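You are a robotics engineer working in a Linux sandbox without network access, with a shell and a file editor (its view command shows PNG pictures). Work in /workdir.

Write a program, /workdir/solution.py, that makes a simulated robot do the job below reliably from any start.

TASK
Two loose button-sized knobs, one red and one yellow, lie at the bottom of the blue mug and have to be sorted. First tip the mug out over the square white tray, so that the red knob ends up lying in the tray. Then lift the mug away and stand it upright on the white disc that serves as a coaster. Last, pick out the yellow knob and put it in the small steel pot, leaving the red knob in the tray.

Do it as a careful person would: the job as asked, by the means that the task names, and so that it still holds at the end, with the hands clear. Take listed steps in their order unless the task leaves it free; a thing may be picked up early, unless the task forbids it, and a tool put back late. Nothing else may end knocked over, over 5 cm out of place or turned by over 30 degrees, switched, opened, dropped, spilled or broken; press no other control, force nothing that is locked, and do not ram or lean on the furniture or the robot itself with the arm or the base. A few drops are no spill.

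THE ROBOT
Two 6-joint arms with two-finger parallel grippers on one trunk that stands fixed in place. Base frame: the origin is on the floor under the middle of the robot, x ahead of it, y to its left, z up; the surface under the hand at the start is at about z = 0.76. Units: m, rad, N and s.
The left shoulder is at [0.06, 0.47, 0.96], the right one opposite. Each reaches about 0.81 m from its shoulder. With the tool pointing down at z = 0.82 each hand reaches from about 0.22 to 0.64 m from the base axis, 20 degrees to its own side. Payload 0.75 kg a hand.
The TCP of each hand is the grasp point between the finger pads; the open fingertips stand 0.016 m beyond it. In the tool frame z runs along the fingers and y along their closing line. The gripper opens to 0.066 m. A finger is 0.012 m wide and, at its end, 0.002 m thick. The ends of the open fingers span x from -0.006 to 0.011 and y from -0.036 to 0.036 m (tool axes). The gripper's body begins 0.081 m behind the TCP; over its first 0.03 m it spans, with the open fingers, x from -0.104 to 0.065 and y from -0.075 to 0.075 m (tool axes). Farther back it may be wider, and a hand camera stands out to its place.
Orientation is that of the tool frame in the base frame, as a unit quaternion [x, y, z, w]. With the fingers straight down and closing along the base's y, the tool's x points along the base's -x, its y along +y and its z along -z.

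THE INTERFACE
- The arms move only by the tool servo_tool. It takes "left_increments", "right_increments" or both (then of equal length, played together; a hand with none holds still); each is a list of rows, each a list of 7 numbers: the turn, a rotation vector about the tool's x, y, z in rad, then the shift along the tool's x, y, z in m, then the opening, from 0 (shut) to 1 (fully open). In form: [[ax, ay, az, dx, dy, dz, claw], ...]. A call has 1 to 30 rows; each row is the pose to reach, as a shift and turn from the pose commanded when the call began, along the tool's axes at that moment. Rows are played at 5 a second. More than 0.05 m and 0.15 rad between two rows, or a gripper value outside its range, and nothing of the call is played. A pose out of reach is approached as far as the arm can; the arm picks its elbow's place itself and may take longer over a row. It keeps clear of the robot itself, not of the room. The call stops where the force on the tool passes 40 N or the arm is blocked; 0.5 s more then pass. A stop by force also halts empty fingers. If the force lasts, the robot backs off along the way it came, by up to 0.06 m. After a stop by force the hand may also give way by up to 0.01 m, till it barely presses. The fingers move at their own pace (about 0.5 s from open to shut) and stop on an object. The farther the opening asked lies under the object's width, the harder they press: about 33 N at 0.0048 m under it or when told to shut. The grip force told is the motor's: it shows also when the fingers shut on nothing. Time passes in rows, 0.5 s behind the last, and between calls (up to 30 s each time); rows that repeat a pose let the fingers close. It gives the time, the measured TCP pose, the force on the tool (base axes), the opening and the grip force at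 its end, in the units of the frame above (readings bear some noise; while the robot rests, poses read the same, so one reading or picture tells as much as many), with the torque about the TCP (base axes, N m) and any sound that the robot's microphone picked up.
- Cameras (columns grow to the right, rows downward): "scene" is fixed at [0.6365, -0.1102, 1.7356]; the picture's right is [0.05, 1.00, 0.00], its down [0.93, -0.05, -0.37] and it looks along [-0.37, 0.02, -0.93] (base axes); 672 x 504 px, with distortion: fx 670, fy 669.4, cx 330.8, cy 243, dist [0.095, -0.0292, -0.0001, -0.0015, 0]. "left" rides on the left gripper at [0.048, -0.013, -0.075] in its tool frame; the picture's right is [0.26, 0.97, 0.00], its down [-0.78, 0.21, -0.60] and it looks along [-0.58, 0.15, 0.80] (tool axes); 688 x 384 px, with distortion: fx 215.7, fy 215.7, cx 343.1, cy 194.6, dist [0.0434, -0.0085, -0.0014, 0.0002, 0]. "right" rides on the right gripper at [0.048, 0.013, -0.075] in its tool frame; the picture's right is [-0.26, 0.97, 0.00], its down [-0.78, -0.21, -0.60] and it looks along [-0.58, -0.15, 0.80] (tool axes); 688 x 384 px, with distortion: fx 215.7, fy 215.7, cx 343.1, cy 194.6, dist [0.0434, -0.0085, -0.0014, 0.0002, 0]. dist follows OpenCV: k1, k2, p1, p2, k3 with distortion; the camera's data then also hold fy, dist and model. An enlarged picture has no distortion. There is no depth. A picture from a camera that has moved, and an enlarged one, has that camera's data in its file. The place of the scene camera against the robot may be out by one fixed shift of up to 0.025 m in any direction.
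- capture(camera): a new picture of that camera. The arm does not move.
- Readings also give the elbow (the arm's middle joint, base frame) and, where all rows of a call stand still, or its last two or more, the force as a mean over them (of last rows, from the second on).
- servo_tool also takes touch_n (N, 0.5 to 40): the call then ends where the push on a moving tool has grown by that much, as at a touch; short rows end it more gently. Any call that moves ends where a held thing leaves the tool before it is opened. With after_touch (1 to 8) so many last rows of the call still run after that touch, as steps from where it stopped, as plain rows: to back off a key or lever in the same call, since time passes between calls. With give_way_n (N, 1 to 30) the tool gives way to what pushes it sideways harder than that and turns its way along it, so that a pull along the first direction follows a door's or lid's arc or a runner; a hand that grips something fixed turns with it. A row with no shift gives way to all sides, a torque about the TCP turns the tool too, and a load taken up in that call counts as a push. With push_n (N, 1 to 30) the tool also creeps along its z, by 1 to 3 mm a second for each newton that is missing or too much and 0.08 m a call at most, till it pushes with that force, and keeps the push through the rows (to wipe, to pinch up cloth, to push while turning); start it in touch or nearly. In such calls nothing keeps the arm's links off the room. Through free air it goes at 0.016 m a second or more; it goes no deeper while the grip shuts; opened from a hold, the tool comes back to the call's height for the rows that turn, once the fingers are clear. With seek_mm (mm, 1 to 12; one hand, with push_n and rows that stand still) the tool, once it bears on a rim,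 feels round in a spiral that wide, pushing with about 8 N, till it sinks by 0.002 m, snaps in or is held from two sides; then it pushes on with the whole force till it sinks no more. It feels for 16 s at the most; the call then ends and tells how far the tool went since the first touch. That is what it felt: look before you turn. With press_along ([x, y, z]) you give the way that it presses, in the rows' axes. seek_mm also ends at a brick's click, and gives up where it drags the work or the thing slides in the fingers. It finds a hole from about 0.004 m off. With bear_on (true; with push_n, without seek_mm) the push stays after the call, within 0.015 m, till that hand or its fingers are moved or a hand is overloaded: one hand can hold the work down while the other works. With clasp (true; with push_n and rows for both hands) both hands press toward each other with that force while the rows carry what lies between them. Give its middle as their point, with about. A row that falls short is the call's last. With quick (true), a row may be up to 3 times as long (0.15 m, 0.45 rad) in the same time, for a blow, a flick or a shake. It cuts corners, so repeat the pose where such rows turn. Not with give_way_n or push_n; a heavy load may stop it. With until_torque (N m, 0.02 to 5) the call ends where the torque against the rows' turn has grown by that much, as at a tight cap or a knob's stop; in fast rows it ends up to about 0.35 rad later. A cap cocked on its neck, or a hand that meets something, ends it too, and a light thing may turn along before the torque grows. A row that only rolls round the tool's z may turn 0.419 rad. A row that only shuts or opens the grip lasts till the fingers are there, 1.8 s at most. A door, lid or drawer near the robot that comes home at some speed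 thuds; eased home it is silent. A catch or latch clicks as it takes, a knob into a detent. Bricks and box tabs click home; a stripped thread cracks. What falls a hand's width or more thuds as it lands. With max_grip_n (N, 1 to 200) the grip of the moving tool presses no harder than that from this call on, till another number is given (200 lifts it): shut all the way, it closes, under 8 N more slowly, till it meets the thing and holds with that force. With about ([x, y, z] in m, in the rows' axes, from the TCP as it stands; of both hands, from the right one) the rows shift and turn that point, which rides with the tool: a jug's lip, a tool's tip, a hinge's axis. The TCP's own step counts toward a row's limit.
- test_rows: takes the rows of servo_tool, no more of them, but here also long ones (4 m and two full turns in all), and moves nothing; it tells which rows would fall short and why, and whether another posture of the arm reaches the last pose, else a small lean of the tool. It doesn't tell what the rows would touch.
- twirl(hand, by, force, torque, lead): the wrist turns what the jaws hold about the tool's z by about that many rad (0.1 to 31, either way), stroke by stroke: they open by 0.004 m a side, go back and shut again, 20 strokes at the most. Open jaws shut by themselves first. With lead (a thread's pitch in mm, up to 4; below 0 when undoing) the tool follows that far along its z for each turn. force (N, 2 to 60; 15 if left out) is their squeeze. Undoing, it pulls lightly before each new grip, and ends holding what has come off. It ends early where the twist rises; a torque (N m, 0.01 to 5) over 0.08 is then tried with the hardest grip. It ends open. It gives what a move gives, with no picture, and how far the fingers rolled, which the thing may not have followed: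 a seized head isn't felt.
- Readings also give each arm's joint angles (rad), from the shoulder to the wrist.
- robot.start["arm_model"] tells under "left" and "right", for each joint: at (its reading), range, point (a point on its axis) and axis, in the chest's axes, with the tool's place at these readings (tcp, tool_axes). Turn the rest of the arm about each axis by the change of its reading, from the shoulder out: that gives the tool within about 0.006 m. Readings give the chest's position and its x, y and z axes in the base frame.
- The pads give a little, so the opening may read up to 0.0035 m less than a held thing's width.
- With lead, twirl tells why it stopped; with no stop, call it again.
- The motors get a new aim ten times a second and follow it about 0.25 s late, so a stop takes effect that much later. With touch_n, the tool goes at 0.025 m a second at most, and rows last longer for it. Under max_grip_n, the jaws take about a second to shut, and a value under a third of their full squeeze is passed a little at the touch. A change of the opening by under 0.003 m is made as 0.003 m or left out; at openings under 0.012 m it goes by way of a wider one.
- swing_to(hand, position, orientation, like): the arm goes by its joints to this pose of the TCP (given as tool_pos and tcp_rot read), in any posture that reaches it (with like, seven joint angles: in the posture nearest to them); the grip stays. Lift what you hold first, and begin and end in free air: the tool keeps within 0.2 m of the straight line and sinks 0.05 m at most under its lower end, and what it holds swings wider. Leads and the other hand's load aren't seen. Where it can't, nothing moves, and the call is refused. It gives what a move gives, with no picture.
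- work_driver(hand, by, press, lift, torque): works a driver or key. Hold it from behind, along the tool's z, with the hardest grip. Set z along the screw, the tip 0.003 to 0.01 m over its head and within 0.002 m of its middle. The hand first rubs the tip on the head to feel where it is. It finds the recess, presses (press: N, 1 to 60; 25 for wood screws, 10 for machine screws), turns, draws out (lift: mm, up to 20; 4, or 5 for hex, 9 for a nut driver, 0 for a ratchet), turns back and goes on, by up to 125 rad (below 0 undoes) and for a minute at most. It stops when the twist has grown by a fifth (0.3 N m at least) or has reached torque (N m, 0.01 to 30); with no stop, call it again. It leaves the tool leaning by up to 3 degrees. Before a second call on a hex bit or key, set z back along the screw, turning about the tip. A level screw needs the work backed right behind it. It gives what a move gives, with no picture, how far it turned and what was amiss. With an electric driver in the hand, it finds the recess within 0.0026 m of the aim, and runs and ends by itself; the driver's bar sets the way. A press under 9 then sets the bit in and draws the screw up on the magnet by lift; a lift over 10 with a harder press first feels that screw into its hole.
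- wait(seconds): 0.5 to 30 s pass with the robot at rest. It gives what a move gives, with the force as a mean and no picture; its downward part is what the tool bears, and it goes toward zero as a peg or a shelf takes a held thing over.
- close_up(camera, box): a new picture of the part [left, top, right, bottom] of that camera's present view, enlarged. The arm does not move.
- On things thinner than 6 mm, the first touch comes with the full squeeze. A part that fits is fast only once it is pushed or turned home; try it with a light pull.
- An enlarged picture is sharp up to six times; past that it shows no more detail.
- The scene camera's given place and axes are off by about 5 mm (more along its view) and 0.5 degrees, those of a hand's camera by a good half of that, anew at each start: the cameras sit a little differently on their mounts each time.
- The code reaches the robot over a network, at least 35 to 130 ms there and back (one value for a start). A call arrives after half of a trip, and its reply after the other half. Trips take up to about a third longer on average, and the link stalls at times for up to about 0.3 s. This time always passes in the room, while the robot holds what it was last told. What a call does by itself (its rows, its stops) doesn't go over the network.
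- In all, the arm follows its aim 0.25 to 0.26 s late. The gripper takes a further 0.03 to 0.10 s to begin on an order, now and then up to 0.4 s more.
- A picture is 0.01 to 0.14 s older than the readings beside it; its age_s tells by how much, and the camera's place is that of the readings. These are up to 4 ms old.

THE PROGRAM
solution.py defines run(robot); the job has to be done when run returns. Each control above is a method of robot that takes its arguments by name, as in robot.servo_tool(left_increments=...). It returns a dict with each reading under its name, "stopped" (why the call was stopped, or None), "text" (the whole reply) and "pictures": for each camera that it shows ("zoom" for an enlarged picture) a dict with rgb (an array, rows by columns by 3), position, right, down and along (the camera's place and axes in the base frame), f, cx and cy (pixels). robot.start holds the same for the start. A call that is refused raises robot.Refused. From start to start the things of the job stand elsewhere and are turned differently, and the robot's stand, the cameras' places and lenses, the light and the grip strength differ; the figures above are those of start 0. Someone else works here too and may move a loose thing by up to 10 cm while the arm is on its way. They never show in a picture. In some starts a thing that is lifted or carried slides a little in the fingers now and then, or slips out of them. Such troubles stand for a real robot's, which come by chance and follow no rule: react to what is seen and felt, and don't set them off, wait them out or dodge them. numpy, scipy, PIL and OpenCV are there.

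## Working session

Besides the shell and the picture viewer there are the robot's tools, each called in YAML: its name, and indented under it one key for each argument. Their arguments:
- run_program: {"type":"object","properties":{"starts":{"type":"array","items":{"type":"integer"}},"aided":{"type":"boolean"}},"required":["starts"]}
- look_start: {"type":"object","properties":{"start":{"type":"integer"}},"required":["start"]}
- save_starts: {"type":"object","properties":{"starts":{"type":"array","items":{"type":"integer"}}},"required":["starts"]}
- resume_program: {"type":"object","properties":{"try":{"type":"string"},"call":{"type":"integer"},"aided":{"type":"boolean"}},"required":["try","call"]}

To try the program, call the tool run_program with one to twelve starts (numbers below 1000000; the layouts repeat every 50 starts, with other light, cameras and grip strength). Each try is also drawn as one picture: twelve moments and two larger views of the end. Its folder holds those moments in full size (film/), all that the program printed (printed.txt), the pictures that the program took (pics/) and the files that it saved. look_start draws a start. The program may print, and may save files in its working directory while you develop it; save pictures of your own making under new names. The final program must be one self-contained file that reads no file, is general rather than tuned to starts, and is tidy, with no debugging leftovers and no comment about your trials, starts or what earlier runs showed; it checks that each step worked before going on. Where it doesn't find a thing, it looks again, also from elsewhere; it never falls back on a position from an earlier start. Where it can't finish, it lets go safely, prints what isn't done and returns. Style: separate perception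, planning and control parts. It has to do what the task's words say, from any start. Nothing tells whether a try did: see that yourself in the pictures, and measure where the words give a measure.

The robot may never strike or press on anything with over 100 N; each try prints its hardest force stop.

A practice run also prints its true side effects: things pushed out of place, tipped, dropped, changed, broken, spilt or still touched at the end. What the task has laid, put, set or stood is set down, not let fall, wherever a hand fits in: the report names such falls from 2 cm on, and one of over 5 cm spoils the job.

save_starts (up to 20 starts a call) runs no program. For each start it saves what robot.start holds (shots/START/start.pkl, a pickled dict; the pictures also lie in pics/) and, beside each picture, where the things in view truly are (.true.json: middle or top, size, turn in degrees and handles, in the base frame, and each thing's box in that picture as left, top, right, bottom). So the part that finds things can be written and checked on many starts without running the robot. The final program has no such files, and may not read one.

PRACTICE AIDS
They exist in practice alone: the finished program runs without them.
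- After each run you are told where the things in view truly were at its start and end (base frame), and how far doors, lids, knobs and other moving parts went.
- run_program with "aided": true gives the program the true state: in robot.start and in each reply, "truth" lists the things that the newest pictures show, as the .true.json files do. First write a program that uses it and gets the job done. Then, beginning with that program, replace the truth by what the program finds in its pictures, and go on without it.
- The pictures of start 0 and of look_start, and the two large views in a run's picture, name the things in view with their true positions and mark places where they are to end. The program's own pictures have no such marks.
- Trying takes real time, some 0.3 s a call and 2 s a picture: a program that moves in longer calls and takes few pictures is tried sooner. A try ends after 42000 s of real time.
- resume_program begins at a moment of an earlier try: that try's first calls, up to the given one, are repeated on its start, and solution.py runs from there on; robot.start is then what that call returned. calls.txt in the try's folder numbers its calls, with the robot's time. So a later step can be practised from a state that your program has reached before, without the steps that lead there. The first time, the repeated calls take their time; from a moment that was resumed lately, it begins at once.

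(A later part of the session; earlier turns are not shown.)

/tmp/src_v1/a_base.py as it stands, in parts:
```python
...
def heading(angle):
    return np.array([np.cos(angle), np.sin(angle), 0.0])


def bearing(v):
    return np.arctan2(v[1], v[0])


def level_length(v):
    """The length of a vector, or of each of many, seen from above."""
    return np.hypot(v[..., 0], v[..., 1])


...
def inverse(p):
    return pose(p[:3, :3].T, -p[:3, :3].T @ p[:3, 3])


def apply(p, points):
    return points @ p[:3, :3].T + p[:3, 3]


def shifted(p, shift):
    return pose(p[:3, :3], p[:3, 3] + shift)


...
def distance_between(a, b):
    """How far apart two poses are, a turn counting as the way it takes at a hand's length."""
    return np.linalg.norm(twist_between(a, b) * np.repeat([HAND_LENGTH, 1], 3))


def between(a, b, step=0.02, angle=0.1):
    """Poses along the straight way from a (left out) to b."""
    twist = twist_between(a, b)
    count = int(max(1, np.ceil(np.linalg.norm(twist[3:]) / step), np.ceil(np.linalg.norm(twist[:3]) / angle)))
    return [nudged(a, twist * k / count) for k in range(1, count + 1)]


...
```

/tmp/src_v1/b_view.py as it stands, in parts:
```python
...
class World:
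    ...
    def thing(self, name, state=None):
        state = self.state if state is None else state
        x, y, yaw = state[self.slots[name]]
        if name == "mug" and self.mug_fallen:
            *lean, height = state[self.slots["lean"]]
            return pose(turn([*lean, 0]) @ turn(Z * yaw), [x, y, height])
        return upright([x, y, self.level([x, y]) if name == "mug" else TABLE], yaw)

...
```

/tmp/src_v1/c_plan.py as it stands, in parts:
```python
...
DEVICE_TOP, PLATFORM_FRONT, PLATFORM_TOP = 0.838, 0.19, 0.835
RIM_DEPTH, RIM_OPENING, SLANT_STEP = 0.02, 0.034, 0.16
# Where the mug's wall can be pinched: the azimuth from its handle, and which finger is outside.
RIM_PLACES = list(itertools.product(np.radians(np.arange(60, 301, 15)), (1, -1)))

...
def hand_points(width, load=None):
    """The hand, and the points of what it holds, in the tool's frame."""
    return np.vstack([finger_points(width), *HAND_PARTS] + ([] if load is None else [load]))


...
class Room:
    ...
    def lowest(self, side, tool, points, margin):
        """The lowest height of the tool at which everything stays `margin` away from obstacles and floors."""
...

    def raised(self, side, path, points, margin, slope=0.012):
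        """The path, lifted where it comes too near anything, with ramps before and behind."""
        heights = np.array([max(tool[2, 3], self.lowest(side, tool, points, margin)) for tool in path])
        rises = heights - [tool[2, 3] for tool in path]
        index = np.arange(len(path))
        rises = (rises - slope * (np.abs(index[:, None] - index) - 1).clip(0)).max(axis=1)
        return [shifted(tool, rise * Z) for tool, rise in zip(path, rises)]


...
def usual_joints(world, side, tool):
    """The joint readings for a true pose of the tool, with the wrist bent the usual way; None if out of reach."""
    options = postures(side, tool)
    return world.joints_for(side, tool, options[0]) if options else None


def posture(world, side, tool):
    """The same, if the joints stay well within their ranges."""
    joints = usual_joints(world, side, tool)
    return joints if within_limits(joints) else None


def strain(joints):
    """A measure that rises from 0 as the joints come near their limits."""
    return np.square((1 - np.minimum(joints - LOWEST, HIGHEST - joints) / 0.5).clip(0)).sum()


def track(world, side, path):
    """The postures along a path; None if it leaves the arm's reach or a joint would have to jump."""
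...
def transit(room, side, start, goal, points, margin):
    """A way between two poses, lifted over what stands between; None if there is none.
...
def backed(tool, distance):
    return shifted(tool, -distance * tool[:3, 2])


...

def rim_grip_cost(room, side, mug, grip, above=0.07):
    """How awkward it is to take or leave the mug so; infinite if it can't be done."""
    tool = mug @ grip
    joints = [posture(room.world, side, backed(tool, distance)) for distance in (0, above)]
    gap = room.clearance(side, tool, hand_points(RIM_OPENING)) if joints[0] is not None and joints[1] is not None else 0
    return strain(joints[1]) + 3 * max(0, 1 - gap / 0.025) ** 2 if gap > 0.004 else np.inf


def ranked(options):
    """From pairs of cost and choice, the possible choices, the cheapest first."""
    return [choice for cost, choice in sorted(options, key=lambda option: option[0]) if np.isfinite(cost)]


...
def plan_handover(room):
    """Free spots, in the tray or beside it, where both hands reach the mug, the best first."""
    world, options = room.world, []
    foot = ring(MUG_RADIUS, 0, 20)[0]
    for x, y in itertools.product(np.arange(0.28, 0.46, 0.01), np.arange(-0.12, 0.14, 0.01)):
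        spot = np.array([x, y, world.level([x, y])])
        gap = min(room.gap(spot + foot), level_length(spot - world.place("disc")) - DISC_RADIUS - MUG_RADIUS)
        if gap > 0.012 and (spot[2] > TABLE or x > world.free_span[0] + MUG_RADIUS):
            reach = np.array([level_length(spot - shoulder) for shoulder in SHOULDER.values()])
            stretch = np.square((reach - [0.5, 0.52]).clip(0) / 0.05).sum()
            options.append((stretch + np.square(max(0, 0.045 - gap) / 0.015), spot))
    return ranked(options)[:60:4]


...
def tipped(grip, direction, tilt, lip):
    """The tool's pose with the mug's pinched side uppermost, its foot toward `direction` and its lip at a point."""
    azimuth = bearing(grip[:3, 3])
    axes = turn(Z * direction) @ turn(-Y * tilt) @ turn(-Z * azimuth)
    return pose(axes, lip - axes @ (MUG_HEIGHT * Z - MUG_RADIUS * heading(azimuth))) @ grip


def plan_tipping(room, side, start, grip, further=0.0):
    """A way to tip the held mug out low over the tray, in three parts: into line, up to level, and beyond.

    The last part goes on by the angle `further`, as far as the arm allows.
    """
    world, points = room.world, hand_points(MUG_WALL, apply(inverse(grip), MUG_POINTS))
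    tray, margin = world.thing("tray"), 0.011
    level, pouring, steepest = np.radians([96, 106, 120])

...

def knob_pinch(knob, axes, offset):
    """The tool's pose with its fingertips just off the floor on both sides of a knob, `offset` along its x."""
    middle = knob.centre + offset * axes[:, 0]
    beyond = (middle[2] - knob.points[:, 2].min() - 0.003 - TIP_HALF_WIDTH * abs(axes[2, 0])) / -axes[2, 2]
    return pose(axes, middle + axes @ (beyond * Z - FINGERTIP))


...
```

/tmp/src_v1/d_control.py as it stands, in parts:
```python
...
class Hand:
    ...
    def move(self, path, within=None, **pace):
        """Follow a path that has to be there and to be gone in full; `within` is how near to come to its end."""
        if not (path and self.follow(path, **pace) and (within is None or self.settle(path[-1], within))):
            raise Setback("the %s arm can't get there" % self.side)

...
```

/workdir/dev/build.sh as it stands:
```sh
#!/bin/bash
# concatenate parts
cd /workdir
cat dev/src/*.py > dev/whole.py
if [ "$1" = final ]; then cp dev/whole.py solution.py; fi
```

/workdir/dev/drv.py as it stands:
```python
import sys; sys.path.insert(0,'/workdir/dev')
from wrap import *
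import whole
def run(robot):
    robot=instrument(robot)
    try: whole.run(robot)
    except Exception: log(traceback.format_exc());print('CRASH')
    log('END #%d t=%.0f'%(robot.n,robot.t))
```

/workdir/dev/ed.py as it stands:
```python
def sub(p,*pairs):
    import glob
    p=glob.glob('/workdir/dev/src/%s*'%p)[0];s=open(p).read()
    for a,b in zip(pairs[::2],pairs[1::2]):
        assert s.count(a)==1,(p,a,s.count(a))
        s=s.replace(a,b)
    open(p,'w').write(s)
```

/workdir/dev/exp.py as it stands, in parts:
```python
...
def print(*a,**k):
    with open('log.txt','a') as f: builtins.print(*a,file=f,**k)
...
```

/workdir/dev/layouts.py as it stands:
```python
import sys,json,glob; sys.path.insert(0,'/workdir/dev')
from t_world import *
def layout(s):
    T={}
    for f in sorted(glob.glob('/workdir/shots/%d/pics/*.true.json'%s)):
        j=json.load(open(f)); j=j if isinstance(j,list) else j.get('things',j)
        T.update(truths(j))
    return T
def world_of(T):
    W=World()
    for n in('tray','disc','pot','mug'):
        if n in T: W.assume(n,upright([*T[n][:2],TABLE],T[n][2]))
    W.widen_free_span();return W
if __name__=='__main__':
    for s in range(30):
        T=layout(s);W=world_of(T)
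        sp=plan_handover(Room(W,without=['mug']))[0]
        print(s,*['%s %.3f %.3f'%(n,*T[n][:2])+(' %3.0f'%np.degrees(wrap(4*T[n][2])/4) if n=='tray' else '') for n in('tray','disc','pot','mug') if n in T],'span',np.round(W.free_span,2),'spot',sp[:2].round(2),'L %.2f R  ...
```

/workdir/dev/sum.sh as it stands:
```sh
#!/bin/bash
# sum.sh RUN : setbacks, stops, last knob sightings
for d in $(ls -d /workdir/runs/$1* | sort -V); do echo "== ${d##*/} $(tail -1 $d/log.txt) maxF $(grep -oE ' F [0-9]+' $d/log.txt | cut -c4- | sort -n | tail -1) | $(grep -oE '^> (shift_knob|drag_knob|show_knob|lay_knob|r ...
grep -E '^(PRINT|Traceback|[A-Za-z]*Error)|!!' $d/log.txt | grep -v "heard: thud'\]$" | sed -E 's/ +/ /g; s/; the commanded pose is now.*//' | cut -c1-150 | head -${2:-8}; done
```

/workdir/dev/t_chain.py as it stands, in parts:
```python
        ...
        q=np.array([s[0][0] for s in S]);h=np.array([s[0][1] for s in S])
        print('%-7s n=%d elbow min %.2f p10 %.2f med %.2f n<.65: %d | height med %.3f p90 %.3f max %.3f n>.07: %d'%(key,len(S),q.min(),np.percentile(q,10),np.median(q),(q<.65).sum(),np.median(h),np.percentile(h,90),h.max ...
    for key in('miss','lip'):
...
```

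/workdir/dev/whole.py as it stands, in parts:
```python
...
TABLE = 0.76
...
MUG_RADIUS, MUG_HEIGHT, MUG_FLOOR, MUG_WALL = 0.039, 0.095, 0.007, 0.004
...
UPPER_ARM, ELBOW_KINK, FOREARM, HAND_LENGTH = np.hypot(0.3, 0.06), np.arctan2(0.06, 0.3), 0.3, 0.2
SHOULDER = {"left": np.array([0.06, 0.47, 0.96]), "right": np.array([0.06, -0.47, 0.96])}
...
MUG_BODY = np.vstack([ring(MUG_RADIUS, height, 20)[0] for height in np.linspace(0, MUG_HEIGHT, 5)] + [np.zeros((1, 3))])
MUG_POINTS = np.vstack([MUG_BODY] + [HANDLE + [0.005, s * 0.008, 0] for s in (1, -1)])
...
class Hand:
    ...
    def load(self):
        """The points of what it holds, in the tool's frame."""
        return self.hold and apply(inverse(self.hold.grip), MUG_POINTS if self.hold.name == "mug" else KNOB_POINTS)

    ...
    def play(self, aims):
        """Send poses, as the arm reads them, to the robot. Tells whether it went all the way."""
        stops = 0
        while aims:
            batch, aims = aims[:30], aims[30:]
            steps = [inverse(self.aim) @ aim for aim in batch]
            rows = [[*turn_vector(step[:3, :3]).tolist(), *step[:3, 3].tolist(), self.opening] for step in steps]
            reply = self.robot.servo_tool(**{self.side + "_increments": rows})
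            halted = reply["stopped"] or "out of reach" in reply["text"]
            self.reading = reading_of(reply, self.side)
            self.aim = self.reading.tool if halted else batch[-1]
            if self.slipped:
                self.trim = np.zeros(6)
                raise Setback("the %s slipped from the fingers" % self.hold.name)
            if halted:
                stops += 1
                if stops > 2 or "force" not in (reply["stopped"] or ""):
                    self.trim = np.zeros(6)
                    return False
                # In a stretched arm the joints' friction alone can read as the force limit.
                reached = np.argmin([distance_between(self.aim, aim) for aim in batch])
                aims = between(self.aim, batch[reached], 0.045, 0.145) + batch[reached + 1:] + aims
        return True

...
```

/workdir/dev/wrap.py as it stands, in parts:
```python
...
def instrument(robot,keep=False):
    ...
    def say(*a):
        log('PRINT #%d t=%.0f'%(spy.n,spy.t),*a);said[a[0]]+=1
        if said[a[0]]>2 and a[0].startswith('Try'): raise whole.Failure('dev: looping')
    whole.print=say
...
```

```bash
cd /workdir; python3 - <<'E'
import sys;sys.path.insert(0,'dev')
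from ed import sub
s=open('dev/src/c_plan.py').read()
a=s.index('def plan_tipping(');b=s.index('def knob_pinch(')
new='''def burden(world, side, path, grip):
    """How bad a way is for the held mug: high over the table, or with the joints near their limits."""
    joints = [usual_joints(world, side, tool) for tool in path]
    if any(reading is None for reading in joints):
        return np.inf
    height = max(apply(tool @ inverse(grip), MUG_BODY)[:, 2].min() for tool in path) - TABLE
    return max(0, height - 0.06) / 0.015 + 4 * max(map(strain, joints))


def plan_pouring(room, side, grip, points, further):
    """Yields ways to pour low over the tray, the best first: the direction, the lip's place and the tool's poses.

    They lead from just past level to steep, and on by the angle `further` as far as the arm allows.
    """
    world, tray, options = room.world, room.world.thing("tray"), []
    for u, v, direction in itertools.product(*[np.linspace(-0.06, 0.06, 7)] * 2, np.radians(np.arange(-180, 180, 10))):
        lip = apply(tray, np.array([u, v, 0.05]))
        if np.cos(direction - bearing(lip - SHOULDER[side])) < 0:
            continue
        tool = tipped(grip, direction, POURING_TILT, lip)
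        joints = posture(world, side, tool)
        if joints is not None:
            height = room.lowered(side, tool, points, 0.011)[2, 3] - tool[2, 3]
            # The knobs shoot on beyond the lip; they should come down in the middle of the tray.
            miss = level_length(lip - 0.045 * heading(direction) - tray[:3, 3])
            options.append((height / 0.01 + (miss / 0.035) ** 2 + strain(joints), (direction, lip)))
    for direction, lip in ranked(options)[:60]:
        tilts = np.arange(LEVEL_TILT, STEEP_TILT + further, 0.035)
        path = [room.lowered(side, tipped(grip, direction, tilt, lip), points, 0.011) for tilt in tilts]
        while tilts[len(path) - 1] > STEEP_TILT and not track(world, side, path):
            path.pop()
        if track(world, side, path):
            yield direction, lip, path


def plan_tipping(room, side, start, grip, further=0.0):
    """A way to tip the held mug out over the tray, in three parts: into line, up to level, and beyond."""
    world, points = room.world, hand_points(MUG_WALL, apply(inverse(grip), MUG_POINTS))
    for direction, lip, beyond in plan_pouring(room, side, grip, points, further):
        def at(tilt, wrist, margin):
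            tool = tipped(grip, direction, tilt, lip)
            tool[:2, 3] = (wrist + HAND_LENGTH * tool[:3, 2])[:2]
            return room.lowered(side, tool, points, margin)

        here, there = (backed(tool, HAND_LENGTH)[:3, 3] for tool in (start, beyond[0]))
        wrists = [here] + [there + ahead * heading(direction) for ahead in (0.05, 0.09, 0.13, 0.17)]
        firsts = ranked((burden(world, side, [at(tilt, wrist, 0.028)], grip) + tilt + 3 * level_length(wrist - here),
                         (tilt, wrist)) for tilt, wrist in itertools.product((0.0, 0.3, 0.6), wrists))
        ways = []
        for tilt, wrist in firsts[:5]:
            tilting = [at(tilt + share * (LEVEL_TILT - tilt), wrist + share * (there - wrist), 0.028 - 0.012 * share ** 4)
                       for share in np.linspace(0, 1, 25)]
            tilting = room.raised(side, tilting, points, 0.016)
            lining_up = track(world, side, tilting + beyond) and transit(room, side, start, tilting[0], points, 0.02)
            if lining_up:
                ways.append((burden(world, side, lining_up[3:] + tilting, grip), (lining_up, tilting, beyond)))
        if ways:
            return ranked(ways)[0]
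    return None


'''
open('dev/src/c_plan.py','w').write(s[:a]+new+s[b:])
sub('c_','''    def raised(self''','''    def lowered(self, side, tool, points, margin):
        """The tool's pose, brought straight down or up to its lowest height."""
        for _ in range(2):
            tool = shifted(tool, (self.lowest(side, tool, points, margin) - tool[2, 3]) * Z)
        return tool

    def raised(self''',
'''RIM_DEPTH, RIM_OPENING, SLANT_STEP = 0.02, 0.034, 0.16
''','''RIM_DEPTH, RIM_OPENING, SLANT_STEP = 0.02, 0.034, 0.16
LEVEL_TILT, POURING_TILT, STEEP_TILT = np.radians([96, 106, 120])
''',
'mug, grip, above=0.07)','mug, grip, above=0.08)',
'''stretch = np.square((reach - [0.5, 0.52]).clip(0) / 0.05).sum()''','''stretch = (((reach - [0.5, 0.52]).clip(0) / 0.055) ** 4).sum()''')
sub('d_','''                if stops > 2 or''','''                if stops > 3 or''',
'''                # In a stretched arm the joints' friction alone can read as the force limit.
                reached = np.argmin([distance_between(self.aim, aim) for aim in batch])
                aims = between(self.aim, batch[reached], 0.045, 0.145) + batch[reached + 1:] + aims
''','''                # The joints' friction alone can read as the force limit; it reads less in a slow move.
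                rest = batch[np.argmin([distance_between(self.aim, aim) for aim in batch]):] + aims
                aims = [aim for a, b in zip([self.aim] + rest, rest) for aim in between(a, b, 0.005, 0.04)]
''')
E
dev/build.sh; time python3 dev/t_chain.py new 4
```

```text
cases 120 time med 2.3 max 31.9 fails []
takeR   n=120 elbow min 1.08 p10 1.50 med 1.84 n<.65: 0 | height med 0.000 p90 0.000 max 0.000 n>.07: 0 worst (12, 0) (0, 0)
carry   n=120 elbow min 0.65 p10 0.95 med 1.22 n<.65: 2 | height med 0.050 p90 0.098 max 0.099 n>.07: 30 worst (20, 0) (20, 0)
takeL   n=120 elbow min 0.72 p10 0.89 med 1.02 n<.65: 0 | height med 0.000 p90 0.000 max 0.000 n>.07: 0 worst (20, 2) (0, 0)
line    n=120 elbow min 0.63 p10 0.85 med 1.04 n<.65: 2 | height med 0.058 p90 0.059 max 0.099 n>.07: 3 worst (20, 1) (20, 0)
tilt    n=120 elbow min 0.63 p10 0.85 med 1.19 n<.65: 2 | height med 0.058 p90 0.067 max 0.086 n>.07: 9 worst (20, 1) (19, 2)
beyond  n=120 elbow min 1.11 p10 1.18 med 1.44 n<.65: 0 | height med 0.076 p90 0.099 max 0.127 n>.07: 70 worst (20, 2) (0, 0)
disc    n=120 elbow min 0.57 p10 0.81 med 1.15 n<.65: 3 | height med 0.073 p90 0.078 max 0.108 n>.07: 100 worst (3, 1) (0, 1)
miss [0.025 0.032 0.085]
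lip [0.05  0.064 0.088]
real	4m58.321s
user	9m42.309s
sys	0m0.135s
```

```bash
cd /workdir; python3 - <<'E'
import pickle
R=pickle.load(open('/tmp/chain_new.pkl','rb'));print(sorted([(round(r['t']),r['case']) for r in R])[-6:])
E
awk 'length>120' dev/whole.py; cp dev/drv.py solution.py
```

```text
[(15, (5, 1)), (15, (10, 0)), (18, (15, 1)), (22, (13, 0)), (22, (28, 2)), (32, (25, 0))]
            tilting = [at(tilt + share * (LEVEL_TILT - tilt), wrist + share * (there - wrist), 0.028 - 0.012 * share ** 4)
```

run_program:
  starts: [20,22,70,72,65,74]
  aided: true

```text
start 20: the program ran to its end; ended at 289 s after 165 calls; force stops 9, the hardest at 40 N; side effects: none; picture: runs/043_start20/film.png
truly, at the start (base frame, m): mug middle [0.473, -0.382, 0.807], turned 8.0 degrees; badge tub middle [0.426, -0.106, 0.775], turned -86.0 degrees; spare knob middle [0.444, -0.386, 0.775], turned 8.0 degrees; badge tub top [0.426, -0.106, 0.763], turned -86.0 degrees; blank disc middle [0.477, 0.142, 0.761], turned 92.0 degrees; spare knob middle [0.466, -0.383, 0.775], turned 8.0 degrees; cleaning pot middle [0.334, 0.161, 0.803], turned 152.0 degrees; cassette recorder stop key middle [0.58, 0.093, 0.819], slid to -0.0 (shut 0.0, open 0.003); mixer second channel fader middle [0.604, -0.069, 0.829], slid to 0.0 (shut 0.0, open 0.066); mixer sixth channel fader middle [0.604, -0.285, 0.829], slid to 0.0 (shut 0.0, open 0.066); cassette recorder forward key middle [0.58, 0.124, 0.819], slid to -0.0 (shut 0.0, open 0.003); mixer fifth channel fader middle [0.604, -0.231, 0.829], slid to 0.0 (shut 0.0, open 0.066); mixer third channel fader middle [0.604, -0.123, 0.829], slid to 0.0 (shut 0.0, open 0.066); cassette recorder rewind key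 middle [0.58, 0.155, 0.819], slid to -0.0 (shut 0.0, open 0.003); mixer first channel fader middle [0.637, -0.015, 0.829], slid to 0.033 (shut 0.0, open 0.066); mixer fourth channel fader middle [0.604, -0.177, 0.829], slid to 0.0 (shut 0.0, open 0.066)
truly, at the end (base frame, m): mug middle [0.493, 0.152, 0.809], turned 51.0 degrees; badge tub middle [0.426, -0.106, 0.775], turned -86.0 degrees; spare knob middle [0.452, -0.055, 0.772], turned -10.0 degrees; badge tub top [0.426, -0.106, 0.763], turned -86.0 degrees; blank disc middle [0.478, 0.139, 0.761], turned 92.0 degrees; spare knob middle [0.297, 0.175, 0.773], turned 73.0 degrees; cleaning pot middle [0.324, 0.168, 0.803], turned 152.0 degrees
truly, parts that move: cassette recorder stop key slides from 0 (shut) to 3 (open) mm: -0 at the start, -0 to -0 on the way, -0 at the end; mixer second channel fader slides from 0 (shut) to 66 (open) mm: 0 at the start, 0 to 0 on the way, 0 at the end; mixer sixth channel fader slides from 0 (shut) to 66 (open) mm: 0 at the start, 0 to 0 on the way, 0 at the end; cassette recorder forward key slides from 0 (shut) to 3 (open) mm: -0 at the start, -0 to -0 on the way, -0 at the end; mixer fifth channel fader slides from 0 (shut) to 66 (open) mm: 0 at the start, 0 to 0 on the way, 0 at the end; mixer third channel fader slides from 0 (shut) to 66 (open) mm: 0 at the start, 0 to 0 on the way, 0 at the end; cassette recorder rewind key slides from 0 (shut) to 3 (open) mm: -0 at the start, -0 to -0 on the way, -0 at the end; mixer first channel fader slides from 0 (shut) to 66 (open) mm: 33 at the start, 33 to 33 on the way, 33 at the end

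start 22: the program ran to its end; ended at 302 s after 186 calls; force stops 0; side effects: none; picture: runs/043_start22/film.png
truly, at the start (base frame, m): mug middle [0.332, -0.344, 0.807], turned 102.0 degrees; badge tub middle [0.329, -0.114, 0.775], turned -4.0 degrees; spare knob middle [0.338, -0.372, 0.775], turned 102.0 degrees; badge tub top [0.329, -0.114, 0.763], turned -4.0 degrees; blank disc middle [0.43, 0.12, 0.761], turned -90.0 degrees; spare knob middle [0.334, -0.35, 0.775], turned 102.0 degrees; cleaning pot middle [0.278, 0.126, 0.803], turned -31.0 degrees; drum machine first step key middle [0.529, -0.546, 0.808], slid to -0.0 (shut 0.0, open 0.003); cassette recorder stop key middle [0.53, 0.043, 0.819], slid to -0.0 (shut 0.0, open 0.003); mixer sixth channel fader middle [0.554, -0.335, 0.829], slid to 0.0 (shut 0.0, open 0.066); cassette recorder forward key middle [0.53, 0.074, 0.819], slid to -0.0 (shut 0.0, open 0.003); drum machine second step key middle [0.529, -0.581, 0.808], slid to -0.0 (shut 0.0, open 0.003); cassette recorder rewind key middle [0.53, 0.105, 0.819], slid to -0.0 (shut 0.0, open 0.003); drum machine third step key middle [0.529, -0.617, 0.808], slid to -0.0 (shut 0.0, open 0.003); mixer second channel fader middle [0.554, -0.119, 0.829], slid to 0.0 (shut 0.0, open 0.066); mixer fifth channel fader middle [0.554, -0.281, 0.829], slid to 0.0 (shut 0.0, open 0.066)
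truly, at the end (base frame, m): mug middle [0.421, 0.105, 0.809], turned -121.0 degrees; badge tub middle [0.329, -0.114, 0.775], turned -4.0 degrees; spare knob middle [0.325, -0.086, 0.773], turned 127.0 degrees; badge tub top [0.329, -0.114, 0.763], turned -4.0 degrees; blank disc middle [0.431, 0.12, 0.761], turned -90.0 degrees; spare knob middle [0.28, 0.094, 0.773], turned 170.0 degrees; cleaning pot middle [0.278, 0.126, 0.803], turned -31.0 degrees
truly, parts that move: drum machine first step key slides from 0 (shut) to 3 (open) mm: -0 at the start, -0 to -0 on the way, -0 at the end; cassette recorder stop key slides from 0 (shut) to 3 (open) mm: -0 at the start, -0 to -0 on the way, -0 at the end; mixer sixth channel fader slides from 0 (shut) to 66 (open) mm: 0 at the start, 0 to 0 on the way, 0 at the end; cassette recorder forward key slides from 0 (shut) to 3 (open) mm: -0 at the start, -0 to -0 on the way, -0 at the end; drum machine second step key slides from 0 (shut) to 3 (open) mm: -0 at the start, -0 to -0 on the way, -0 at the end; cassette recorder rewind key slides from 0 (shut) to 3 (open) mm: -0 at the start, -0 to -0 on the way, -0 at the end; drum machine third step key slides from 0 (shut) to 3 (open) mm: -0 at the start, -0 to -0 on the way, -0 at the end; mixer second channel fader slides from 0 (shut) to 66 (open) mm: 0 at the start, 0 to 0 on the way, 0 at the end

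start 70: the program ran to its end; ended at 231 s after 119 calls; force stops 15, the hardest at 40 N; side effects: none; picture: runs/043_start70/film.png
truly, at the start (base frame, m): mug middle [0.473, -0.382, 0.807], turned 8.0 degrees; badge tub middle [0.426, -0.106, 0.775], turned -86.0 degrees; spare knob middle [0.444, -0.386, 0.775], turned 8.0 degrees; badge tub top [0.426, -0.106, 0.763], turned -86.0 degrees; blank disc middle [0.477, 0.142, 0.761], turned 92.0 degrees; spare knob middle [0.466, -0.383, 0.775], turned 8.0 degrees; cleaning pot middle [0.334, 0.161, 0.803], turned 152.0 degrees; cassette recorder stop key middle [0.58, 0.093, 0.819], slid to -0.0 (shut 0.0, open 0.003); cassette recorder forward key middle [0.58, 0.124, 0.819], slid to -0.0 (shut 0.0, open 0.003); mixer second channel fader middle [0.604, -0.069, 0.829], slid to 0.0 (shut 0.0, open 0.066); cassette recorder rewind key middle [0.58, 0.155, 0.819], slid to -0.0 (shut 0.0, open 0.003); mixer third channel fader middle [0.604, -0.123, 0.829], slid to 0.0 (shut 0.0, open 0.066); mixer first channel fader middle [0.637, -0.015, 0.829], slid to 0.033 (shut 0.0, open 0.066); cassette recorder play key middle [0.58, 0.186, 0.819], slid to -0.0 (shut 0.0, open 0.003); mixer sixth channel fader middle [0.604, -0.285, 0.829], slid to 0.0 (shut 0.0, open 0.066); cassette recorder level knob middle [0.633, 0.099, 0.825], turned to 135.0 degrees (shut 0.0, open 270.0)
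truly, at the end (base frame, m): mug middle [0.376, -0.074, 0.811], turned -60.0 degrees; badge tub middle [0.426, -0.106, 0.775], turned -86.0 degrees; spare knob middle [0.465, -0.033, 0.772], turned -16.0 degrees; badge tub top [0.426, -0.106, 0.763], turned -86.0 degrees; blank disc middle [0.477, 0.142, 0.761], turned 92.0 degrees; spare knob middle [0.335, -0.122, 0.773], turned 140.0 degrees; cleaning pot middle [0.334, 0.161, 0.803], turned 152.0 degrees
truly, parts that move: cassette recorder stop key slides from 0 (shut) to 3 (open) mm: -0 at the start, -0 to -0 on the way, -0 at the end; cassette recorder forward key slides from 0 (shut) to 3 (open) mm: -0 at the start, -0 to -0 on the way, -0 at the end; mixer second channel fader slides from 0 (shut) to 66 (open) mm: 0 at the start, 0 to 0 on the way, 0 at the end; cassette recorder rewind key slides from 0 (shut) to 3 (open) mm: -0 at the start, -0 to -0 on the way, -0 at the end; mixer third channel fader slides from 0 (shut) to 66 (open) mm: 0 at the start, 0 to 0 on the way, 0 at the end; mixer first channel fader slides from 0 (shut) to 66 (open) mm: 33 at the start, 33 to 33 on the way, 33 at the end; cassette recorder play key slides from 0 (shut) to 3 (open) mm: -0 at the start, -0 to -0 on the way, -0 at the end; mixer sixth channel fader slides from 0 (shut) to 66 (open) mm: 0 at the start, 0 to 0 on the way, 0 at the end

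start 72: the program ran to its end; ended at 224 s after 143 calls; force stops 0; side effects: none; picture: runs/043_start72/film.png
truly, at the start (base frame, m): mug middle [0.332, -0.344, 0.807], turned 102.0 degrees; badge tub middle [0.329, -0.114, 0.775], turned -4.0 degrees; spare knob middle [0.338, -0.372, 0.775], turned 102.0 degrees; badge tub top [0.329, -0.114, 0.763], turned -4.0 degrees; blank disc middle [0.43, 0.12, 0.761], turned -90.0 degrees; spare knob middle [0.334, -0.35, 0.775], turned 102.0 degrees; cleaning pot middle [0.278, 0.126, 0.803], turned -31.0 degrees; mixer sixth channel fader middle [0.554, -0.335, 0.829], slid to 0.0 (shut 0.0, open 0.066); cell tester lid middle [0.553, 0.29, 0.82], turned to -0.0 degrees (shut 0.0, open 100.0); mixer fifth channel fader middle [0.554, -0.281, 0.829], slid to 0.0 (shut 0.0, open 0.066); drum machine first step key middle [0.529, -0.546, 0.808], slid to -0.0 (shut 0.0, open 0.003); charging pad middle [0.59, 0.435, 0.766], turned -90.0 degrees; mixer fourth channel fader middle [0.554, -0.227, 0.829], slid to 0.0 (shut 0.0, open 0.066); mixer main fader middle [0.62, -0.418, 0.829], slid to 0.066 (shut 0.0, open 0.066); desk headphones lead middle [0.433, 0.684, 0.763]; cell tester test key middle [0.532, 0.242, 0.799], slid to -0.0 (shut 0.0, open 0.003)
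truly, at the end (base frame, m): mug middle [0.442, 0.103, 0.809], turned -68.0 degrees; badge tub middle [0.329, -0.114, 0.775], turned -4.0 degrees; spare knob middle [0.229, -0.071, 0.773], turned 2.0 degrees; badge tub top [0.329, -0.114, 0.763], turned -4.0 degrees; blank disc middle [0.433, 0.118, 0.761], turned -90.0 degrees; spare knob middle [0.26, 0.151, 0.773], turned 34.0 degrees; cleaning pot middle [0.278, 0.126, 0.803], turned -31.0 degrees
truly, parts that move: mixer sixth channel fader slides from 0 (shut) to 66 (open) mm: 0 at the start, 0 to 0 on the way, 0 at the end; cell tester lid turns from 0 (shut) to 100 (open) degrees: -0 at the start, -0 to -0 on the way, -0 at the end; mixer fifth channel fader slides from 0 (shut) to 66 (open) mm: 0 at the start, 0 to 0 on the way, 0 at the end; drum machine first step key slides from 0 (shut) to 3 (open) mm: -0 at the start, -0 to -0 on the way, -0 at the end; mixer fourth channel fader slides from 0 (shut) to 66 (open) mm: 0 at the start, 0 to 0 on the way, 0 at the end; mixer main fader slides from 0 (shut) to 66 (open) mm: 66 at the start, 66 to 66 on the way, 66 at the end; cell tester test key slides from 0 (shut) to 3 (open) mm: -0 at the start, -0 to -0 on the way, -0 at the end; mixer third channel fader slides from 0 (shut) to 66 (open) mm: 0 at the start, 0 to 0 on the way, 0 at the end

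start 65: the program ran to its end; ended at 214 s after 141 calls; force stops 0; side effects: none; picture: runs/043_start65/film.png
truly, at the start (base frame, m): mug middle [0.389, -0.319, 0.807], turned -1.0 degrees; badge tub middle [0.334, -0.1, 0.775], turned 7.0 degrees; spare knob middle [0.36, -0.319, 0.775], turned -1.0 degrees; badge tub top [0.334, -0.1, 0.763], turned 7.0 degrees; blank disc middle [0.43, 0.17, 0.761], turned -90.0 degrees; spare knob middle [0.382, -0.319, 0.775], turned -1.0 degrees; cleaning pot middle [0.306, 0.27, 0.803], turned 106.0 degrees; mixer sixth channel fader middle [0.554, -0.285, 0.829], slid to 0.0 (shut 0.0, open 0.066); mixer fifth channel fader middle [0.554, -0.231, 0.829], slid to 0.0 (shut 0.0, open 0.066); cassette recorder stop key middle [0.53, 0.093, 0.819], slid to -0.0 (shut 0.0, open 0.003); cassette recorder forward key middle [0.53, 0.124, 0.819], slid to -0.0 (shut 0.0, open 0.003); mixer fourth channel fader middle [0.554, -0.177, 0.829], slid to 0.0 (shut 0.0, open 0.066); cassette recorder rewind key middle [0.53, 0.155, 0.819], slid to -0.0 (shut 0.0, open 0.003); mixer second channel fader middle [0.554, -0.069, 0.829], slid to 0.0 (shut 0.0, open 0.066); cassette recorder play key middle [0.53, 0.186, 0.819], slid to -0.0 (shut 0.0, open 0.003); mixer third channel fader middle [0.554, -0.123, 0.829], slid to 0.0 (shut 0.0, open 0.066)
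truly, at the end (base frame, m): mug middle [0.419, 0.183, 0.809], turned 120.0 degrees; badge tub middle [0.353, -0.044, 0.775], turned 7.0 degrees; spare knob middle [0.432, -0.028, 0.773], turned -78.0 degrees; badge tub top [0.353, -0.044, 0.763], turned 7.0 degrees; blank disc middle [0.43, 0.17, 0.761], turned -90.0 degrees; spare knob middle [0.296, 0.291, 0.773], turned -148.0 degrees; cleaning pot middle [0.306, 0.27, 0.803], turned 106.0 degrees
truly, parts that move: mixer sixth channel fader slides from 0 (shut) to 66 (open) mm: 0 at the start, 0 to 0 on the way, 0 at the end; mixer fifth channel fader slides from 0 (shut) to 66 (open) mm: 0 at the start, 0 to 0 on the way, 0 at the end; cassette recorder stop key slides from 0 (shut) to 3 (open) mm: -0 at the start, -0 to -0 on the way, -0 at the end; cassette recorder forward key slides from 0 (shut) to 3 (open) mm: -0 at the start, -0 to -0 on the way, -0 at the end; mixer fourth channel fader slides from 0 (shut) to 66 (open) mm: 0 at the start, 0 to 0 on the way, 0 at the end; cassette recorder rewind key slides from 0 (shut) to 3 (open) mm: -0 at the start, -0 to -0 on the way, -0 at the end; mixer second channel fader slides from 0 (shut) to 66 (open) mm: 0 at the start, 0 to 0 on the way, 0 at the end; cassette recorder play key slides from 0 (shut) to 3 (open) mm: -0 at the start, -0 to -0 on the way, -0 at the end

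start 74: the program ran to its end; ended at 210 s after 130 calls; force stops 0; side effects: none; picture: runs/043_start74/film.png
truly, at the start (base frame, m): mug middle [0.43, -0.425, 0.807], turned 52.0 degrees; badge tub middle [0.356, -0.104, 0.775], turned 89.0 degrees; spare knob middle [0.412, -0.448, 0.775], turned 52.0 degrees; badge tub top [0.356, -0.104, 0.763], turned 89.0 degrees; blank disc middle [0.43, 0.12, 0.761], turned -90.0 degrees; spare knob middle [0.426, -0.43, 0.775], turned 52.0 degrees; cleaning pot middle [0.299, 0.223, 0.803], turned 155.0 degrees; cassette recorder stop key middle [0.53, 0.043, 0.819], slid to -0.0 (shut 0.0, open 0.003); cassette recorder forward key middle [0.53, 0.074, 0.819], slid to -0.0 (shut 0.0, open 0.003); cassette recorder rewind key middle [0.53, 0.105, 0.819], slid to -0.0 (shut 0.0, open 0.003); cassette recorder play key middle [0.53, 0.136, 0.819], slid to -0.0 (shut 0.0, open 0.003); mixer second channel fader middle [0.554, -0.119, 0.829], slid to 0.0 (shut 0.0, open 0.066); cassette recorder record key middle [0.53, 0.167, 0.819], slid to -0.0 (shut 0.0, open 0.003); cassette recorder level knob middle [0.583, 0.049, 0.825], turned to 135.0 degrees (shut 0.0, open 270.0); mixer first channel fader middle [0.587, -0.065, 0.829], slid to 0.033 (shut 0.0, open 0.066); mixer third channel fader middle [0.554, -0.173, 0.829], slid to 0.0 (shut 0.0, open 0.066)
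truly, at the end (base frame, m): mug middle [0.435, 0.125, 0.809], turned 61.0 degrees; badge tub middle [0.356, -0.105, 0.775], turned 89.0 degrees; spare knob middle [0.254, -0.061, 0.772], turned 114.0 degrees; badge tub top [0.356, -0.105, 0.763], turned 89.0 degrees; blank disc middle [0.429, 0.117, 0.761], turned -90.0 degrees; spare knob middle [0.307, 0.225, 0.772], turned 51.0 degrees; cleaning pot middle [0.299, 0.223, 0.803], turned 155.0 degrees
truly, parts that move: cassette recorder stop key slides from 0 (shut) to 3 (open) mm: -0 at the start, -0 to -0 on the way, -0 at the end; cassette recorder forward key slides from 0 (shut) to 3 (open) mm: -0 at the start, -0 to -0 on the way, -0 at the end; cassette recorder rewind key slides from 0 (shut) to 3 (open) mm: -0 at the start, -0 to -0 on the way, -0 at the end; cassette recorder play key slides from 0 (shut) to 3 (open) mm: -0 at the start, -0 to -0 on the way, -0 at the end; mixer second channel fader slides from 0 (shut) to 66 (open) mm: 0 at the start, 0 to 0 on the way, 0 at the end; cassette recorder record key slides from 0 (shut) to 3 (open) mm: -0 at the start, -0 to -0 on the way, -0 at the end; cassette recorder level knob turns from 0 (shut) to 270 (open) degrees: 135 at the start, 135 to 135 on the way, 135 at the end; mixer first channel fader slides from 0 (shut) to 66 (open) mm: 33 at the start, 33 to 33 on the way, 33 at the end
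```

```bash
cd /workdir; dev/sum.sh 043
```

```text
== 043_start20 END #165 t=288 maxF 36 | 
 !! #63 t=106.0 stopped in row 3 (left hand): the force on the tool passed its limit at 40 N (the readings are from after the stop)
 !! #64 t=108.8 stopped in row 12 (left hand): the force on the tool passed its limit at 40 N (the readings are from after the stop)
 !! #65 t=111.8 stopped in row 13 (left hand): the force on the tool passed its limit at 40 N (the readings are from after the stop)
 !! #66 t=115.2 stopped in row 15 (left hand): the force on the tool passed its limit at 40 N (the readings are from after the stop)
PRINT #66 t=115 Trying again: the left arm can't get there.
 !! #72 t=121.4 stopped in row 4 (left hand): the force on the tool passed its limit at 40 N (the readings are from after the stop)
 !! #79 t=144.2 None ['heard: thud, thud']
 !! #82 t=152.1 stopped in row 17 (left hand): the force on the tool passed its limit at 40 N (the readings are from after the stop)
== 043_start22 END #186 t=302 maxF 33 | ask_for_new_grip shift_knob lay_knob 
PRINT #70 t=108 Trying again: the mug needs a new grip.
== 043_start65 END #141 t=214 maxF 31 | 
== 043_start70 END #119 t=230 maxF 39 | 
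 !! #62 t=105.2 stopped in row 4 (left hand): the force on the tool passed its limit at 40 N (the readings are from after the stop)
 !! #63 t=108.1 stopped in row 12 (left hand): the force on the tool passed its limit at 40 N (the readings are from after the stop)
 !! #64 t=110.8 stopped in row 11 (left hand): the force on the tool passed its limit at 40 N (the readings are from after the stop)
 !! #65 t=114.0 stopped in row 14 (left hand): the force on the tool passed its limit at 40 N (the readings are from after the stop)
PRINT #65 t=114 Trying again: the left arm can't get there.
 !! #68 t=117.6 stopped in row 6 (left hand): the force on the tool passed its limit at 40 N (the readings are from after the stop)
 !! #73 t=131.7 stopped in row 5 (left hand): the force on the tool passed its limit at 40 N (the readings are from after the stop)
 !! #74 t=135.2 stopped in row 15 (left hand): the force on the tool passed its limit at 40 N (the readings are from after the stop)
== 043_start72 END #143 t=224 maxF 30 | 
== 043_start74 END #130 t=210 maxF 37 | 
```

```bash
cd /workdir; grep -vE '^ +look|^> (confirm|check_hold)' runs/043_start70/log.txt | sed -n '/set_mug_aside/,$p' | sed -E 's/ +/ /g; s/err \[[^]]*\]//; s/\(left hand\).*//; s/\| knob.*//; s/0\.([0-9]{3})/.\1/g' | cut -c1-130 | head -90
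```

```text
> set_mug_aside #30 t=51.5 right
> stand_mug #31 t=51.5 right
 held #32 depth 18.1 turn [ 0.7 -1. -5.2] | mug .474 -.384 .836 t1 y5 
 r follow #34 at [.332 .042 .867]  0.5° q [ 1.1 0.9 0.7 -0.1 1.5 -1.4] w 5.0 F 7
 held #36 depth 17.8 turn [ 0.2 -0.8 -0.5] | mug .371 .074 .838 t1 y48 
 r follow #37 at [.333 .042 .862]  0.7° q [ 1.1 0.9 0.7 -0. 1.5 -1.4] w 5.0 F 39
 r follow #38 at [.332 .042 .847]  0.9° q [ 1.1 1. 0.7 -0. 1.5 -1.4] w 5.0 F 22
 r follow #39 at [.332 .043 .829]  0.8° q [ 1.1 1. 0.8 -0. 1.4 -1.4] w 5.0 F 22
> leave_mug #40 t=67.4 right
 grip .034 -> .0340
 r follow #42 at [.337 .042 .902]  0.8° q [ 1.1 0.9 0.6 -0.1 1.6 -1.4] w 34.0 F 8
> take_mug #42 t=70.6 left
> locate #42 t=70.6 left mug
 r follow #43 at [ 0.23 -0.32 1.17]  0.4° q [ 0.8 -0.5 1.7 -0.2 1.8 0.5] w 66.0 F 7
 l follow #44 at [.346 .096 1.017]  1.5° q [ 0.9 0.3 1.3 0.1 1.5 -0. ] w 66.0 F 21
> close_in #45 t=80.6 left
 l follow #46 at [.341 .044 0.91 ]  1.5° q [1. 0.6 1.2 0.1 1.4 0.2] w 34.0 F 18
 l settle x2 #48 at [.341 .044 0.91 ]  0.3° q [1. 0.6 1.2 0.1 1.4 0.2] w 34.0 F 6
 l follow #50 at [.341 .043 .885]  0.4° q [1. 0.6 1.2 0.1 1.3 0.2] w 34.0 F 8
 l settle x1 #51 at [.341 .043 .885]  0.3° q [1. 0.6 1.2 0.1 1.3 0.2] w 34.0 F 4
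 l follow #53 at [.341 .043 .885]  0.3° q [1. 0.6 1.2 0.1 1.3 0.2] w 34.0 F 8
 l follow #54 at [.341 .043 .835]  0.3° q [1. 0.7 1.3 0.1 1.2 0.2] w 34.0 F 8
> lift_mug #54 t=94.0 left
 grip .000 -> .0050
 l follow #56 at [.341 .043 .865]  0.6° q [1. 0.6 1.2 0.1 1.2 0.2] w 4.9 F 12
 held #58 depth 20.0 turn [-0.4 -0.4 5. ] | mug .372 .079 .837 t2 y52 
 l follow #59 at [ .408 -.117 .896]  0.5° q [0.9 1. 0.7 0.4 1. 0.9] w 4.9 F 38
 held #61 depth 20.8 turn [-0.1 -0.1 1.2] | mug .400 -.095 .842 t35 y97 
 !! #62 t=105.2 stopped in row 4 
 !! #63 t=108.1 stopped in row 12 
 !! #64 t=110.8 stopped in row 11 
 !! #65 t=114.0 stopped in row 14 
 l follow #65 FAILED at [ .415 -.153 .899]  55.4° q [0.9 0.9 0.7 0.4 0.9 0.9] w 4.9 F 27
PRINT #65 t=114 Trying again: the left arm can't get there.
> recover #65 t=114.0
> tip_mug #65 t=114.0
> hold_mug #65 t=114.0
 held #67 depth 21.1 turn [-0.1 -0.1 -0.3] | mug .404 -.111 .847 t41 y97 
 !! #68 t=117.6 stopped in row 6 
 l follow #70 at [ .387 -.001 0.9 ]  2.1° q [0.9 0.9 0.6 0.1 1.6 1. ] w 4.9 F 36
 held #72 depth 20.3 turn [-0.2 -0.4 0.2] | mug .379 .042 .885 t3 y97 
 !! #73 t=131.7 stopped in row 5 
 !! #74 t=135.2 stopped in row 15 
 !! #75 t=138.8 stopped in row 16 
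 !! #76 t=142.3 stopped in row 15 
 l follow #76 FAILED at [ .415 -.154 .899]  91.2° q [0.9 0.9 0.6 0.1 1.5 1. ] w 4.9 F 2
PRINT #76 t=142 Trying again: the left arm can't get there.
> recover #76 t=142.3
> tip_mug #76 t=142.3
> hold_mug #76 t=142.3
 held #78 depth 20.4 turn [-0.1 -0.4 -0.1] | mug .378 .033 .881 t6 y97 
 l follow #79 at [ .397 -.054 .908]  0.5° q [0.9 0.9 0.7 0.2 1.3 1. ] w 4.9 F 3
 held #81 depth 20.1 turn [ 0.1 -0.1 0.2] | mug .388 -.014 .866 t17 y97 
 !! #82 t=148.4 stopped in row 4 
 l follow #85 at [ .415 -.154 0.9 ]  1.1° q [ 0.9 1. 1.2 2.6 0.9 -1.2] w 4.9 F 23
 l settle x2 #87 at [ .415 -.154 0.9 ]  0.5° q [ 0.9 1. 1.1 2.6 0.8 -1.2] w 4.9 F 25
 l follow #88 at [ .411 -.134 .912]  0.6° q [ 0.9 1.1 1.2 2.7 1.1 -1.3] w 4.9 F 24
 l follow #89 at [ .409 -.123 .937]  0.6° q [ 0.9 1.1 1.2 2.8 1.3 -1.3] w 4.9 F 23
> rest_mug #90 t=174.2
 !! #91 t=175.5 stopped in row 4 
 l follow #94 at [ .397 -.054 .923]  2.1° q [0.9 0.9 0.7 0.2 1.3 1. ] w 4.9 F 13
> hold_mug #94 t=194.2
> stand_mug #95 t=194.2 left
 held #96 depth 26.1 turn [1. 1. 1.] | mug .393 -.018 .888 t20 y97 
 !! #97 t=195.9 stopped in row 4 
 !! #98 t=198.4 stopped in row 10 
 !! #99 t=200.6 stopped in row 9 
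 !! #100 t=203.0 stopped in row 10 
 l follow #100 FAILED at [.456 .122 0.86 ]  56.7° q [0.9 0.9 0.7 0.2 1.3 0.9] w 4.9 F 36
PRINT #100 t=203 Trying again: the left arm can't get there.
PRINT #100 t=203 Stopping: dev: looping. Not done: stand the mug on the disc; put the yellow knob in the pot.
> give_up #100 t=203.0
> set_mug_aside #100 t=203.0 left
 knobs #103 scene -> [ .339 -.116 .772] t96 y25 [ .469 -.027 .772] t180 y0 
 knobs #105 right -> [ .339 -.114 .771] t0 y15 
> stand_mug #105 t=203.0 left
 held #106 None | mug .403 -.012 .886 t20 y94 
 l follow #108 at [ .353 -0.02 .862]  1.0° q [ 1. 0.9 0.7 0.1 1.5 -1.7] w 4.9 F 1
 held #110 depth 21.0 turn [-0.9 -0.4 -3.3] | mug .377 -.077 .843 t0 y-64 
 l follow #111 at [ .351 -.016 .862]  2.0° q [ 1. 0.9 0.8 0.1 1.4 -1.7] w 4.9 F 38
 l settle x1 #112 at [ .351 -.016 .862]  0.3° q [ 1. 0.9 0.8 0.1 1.4 -1.7] w 4.9 F 8
 l follow #113 at [ .351 -.017 .847]  0.3° q [ 1. 0.9 0.9 0.1 1.4 -1.7] w 4.9 F 8
 l follow #114 at [ .351 -.017 .829]  1.2° q [ 1. 0.9 0.9 0.1 1.4 -1.7] w 5.0 F 13
> leave_mug #115 t=220.4 left
 grip .034 -> .0338
 l follow #117 at [ .351 -0.02 .904]  0.9° q [ 1. 0.8 0.8 0.1 1.5 -1.7] w 33.8 F 7
> recover #117 t=223.5
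 l follow #118 at [ .351 -0.02 .982]  0.6° q [ 1. 0.9 0.4 0.1 1.8 -1.7] w 33.8 F 31
 l follow #119 at [0.23 0.32 1.17]  0.5° q [ 0.8 -0.5 1.7 -0. 1.8 0.4] w 65.9 F 13
END #119 t=230
```

```bash
cd /workdir; python3 - <<'E'
import sys;sys.path.insert(0,'dev')
from ed import sub
sub('c_','''def track(world''','''def stretch(joints):
    """A measure that rises from 0 as the elbow straightens, where the joints' friction reads as a large force."""
    return (max(0, 1.0 - joints[2]) / 0.1) ** 2


def track(world''',
'''    return max(0, height - 0.06) / 0.015 + 4 * max(map(strain, joints))''',
'''    return max(0, height - 0.06) / 0.015 + max(2 * strain(reading) + stretch(reading) for reading in joints)''',
'''or with the joints near their limits."""
    joints = [usual''','''or hard on the joints."""
    joints = [usual''',
'''    return strain(joints[1]) + 3 * max(0, 1 - gap / 0.025) ** 2 if gap > 0.004 else np.inf''',
'''    return strain(joints[1]) + stretch(joints[1]) / 5 + 3 * max(0, 1 - gap / 0.025) ** 2 if gap > 0.004 else np.inf''',
'''            stretch = (((reach - [0.5, 0.52]).clip(0) / 0.055) ** 4).sum()
            options.append((stretch + np''','''            excess = (((reach - [0.5, 0.52]).clip(0) / 0.055) ** 4).sum()
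            options.append((excess + np''',
'''            tilting = [at(tilt + share * (LEVEL_TILT - tilt), wrist + share * (there - wrist), 0.028 - 0.012 * share ** 4)
                       for share in np.linspace(0, 1, 25)]
''','''            tilting = [at(tilt + share * (LEVEL_TILT - tilt), wrist + share * (there - wrist),
                          0.028 - 0.012 * share ** 4) for share in np.linspace(0, 1, 25)]
''',
'''for ahead in (0.05, 0.09, 0.13, 0.17)]''','''for ahead in np.arange(5) * 0.04]''')
E
dev/build.sh; sed -i 's/n<.65: %d/n<.8: %d/; s/(q<.65)/(q<.8)/' dev/t_chain.py; time python3 dev/t_chain.py new2 4;  python3 - <<'E'
import pickle,numpy as np
R=pickle.load(open('/tmp/chain_new2.pkl','rb'))
for r in R:
    if min(r[k][0] for k in('carry','line','tilt','disc') if k in r)<.8: print(r['case'],r.get('spot',np.zeros(2)).round(2),*['%s %.2f %.3f'%(k,*r[k]) for k in('carry','line','tilt','disc') if k in r],'%.0fs'%r['t'])
E
```

```text
cases 120 time med 2.4 max 22.6 fails []
takeR   n=120 elbow min 1.08 p10 1.50 med 1.84 n<.8: 0 | height med 0.000 p90 0.000 max 0.000 n>.07: 0 worst (12, 0) (0, 0)
carry   n=120 elbow min 0.70 p10 0.97 med 1.22 n<.8: 3 | height med 0.050 p90 0.098 max 0.099 n>.07: 30 worst (20, 0) (20, 0)
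takeL   n=120 elbow min 0.73 p10 0.98 med 1.02 n<.8: 1 | height med 0.000 p90 0.000 max 0.000 n>.07: 0 worst (20, 2) (0, 0)
line    n=120 elbow min 0.82 p10 1.06 med 1.10 n<.8: 0 | height med 0.058 p90 0.058 max 0.100 n>.07: 3 worst (20, 2) (20, 0)
tilt    n=120 elbow min 0.96 p10 1.08 med 1.25 n<.8: 0 | height med 0.058 p90 0.073 max 0.097 n>.07: 16 worst (18, 2) (5, 1)
beyond  n=120 elbow min 1.11 p10 1.21 med 1.42 n<.8: 0 | height med 0.079 p90 0.099 max 0.119 n>.07: 80 worst (20, 2) (22, 2)
disc    n=120 elbow min 0.92 p10 1.03 med 1.21 n<.8: 0 | height med 0.073 p90 0.081 max 0.109 n>.07: 84 worst (0, 0) (0, 0)
miss [0.025 0.034 0.085]
lip [0.052 0.061 0.079]
(11, 1) [0.34 0.07] carry 0.72 0.050 line 1.26 0.030 tilt 1.21 0.058 disc 1.14 0.043 2s
(20, 0) [0.33 0.06] carry 0.70 0.099 line 1.11 0.100 tilt 1.11 0.048 disc 1.08 0.063 4s
(20, 3) [0.33 0.06] carry 0.70 0.099 line 1.11 0.100 tilt 1.11 0.048 disc 1.08 0.063 4s
real	4m53.349s
user	9m40.133s
sys	0m0.158s
```

```bash
cd /workdir; awk 'length>120' dev/whole.py; sed -i "s/said\[a\[0\]\]>2/said[a[0]]>5/" dev/wrap.py; cp dev/drv.py solution.py
```

```text
(no output)
```

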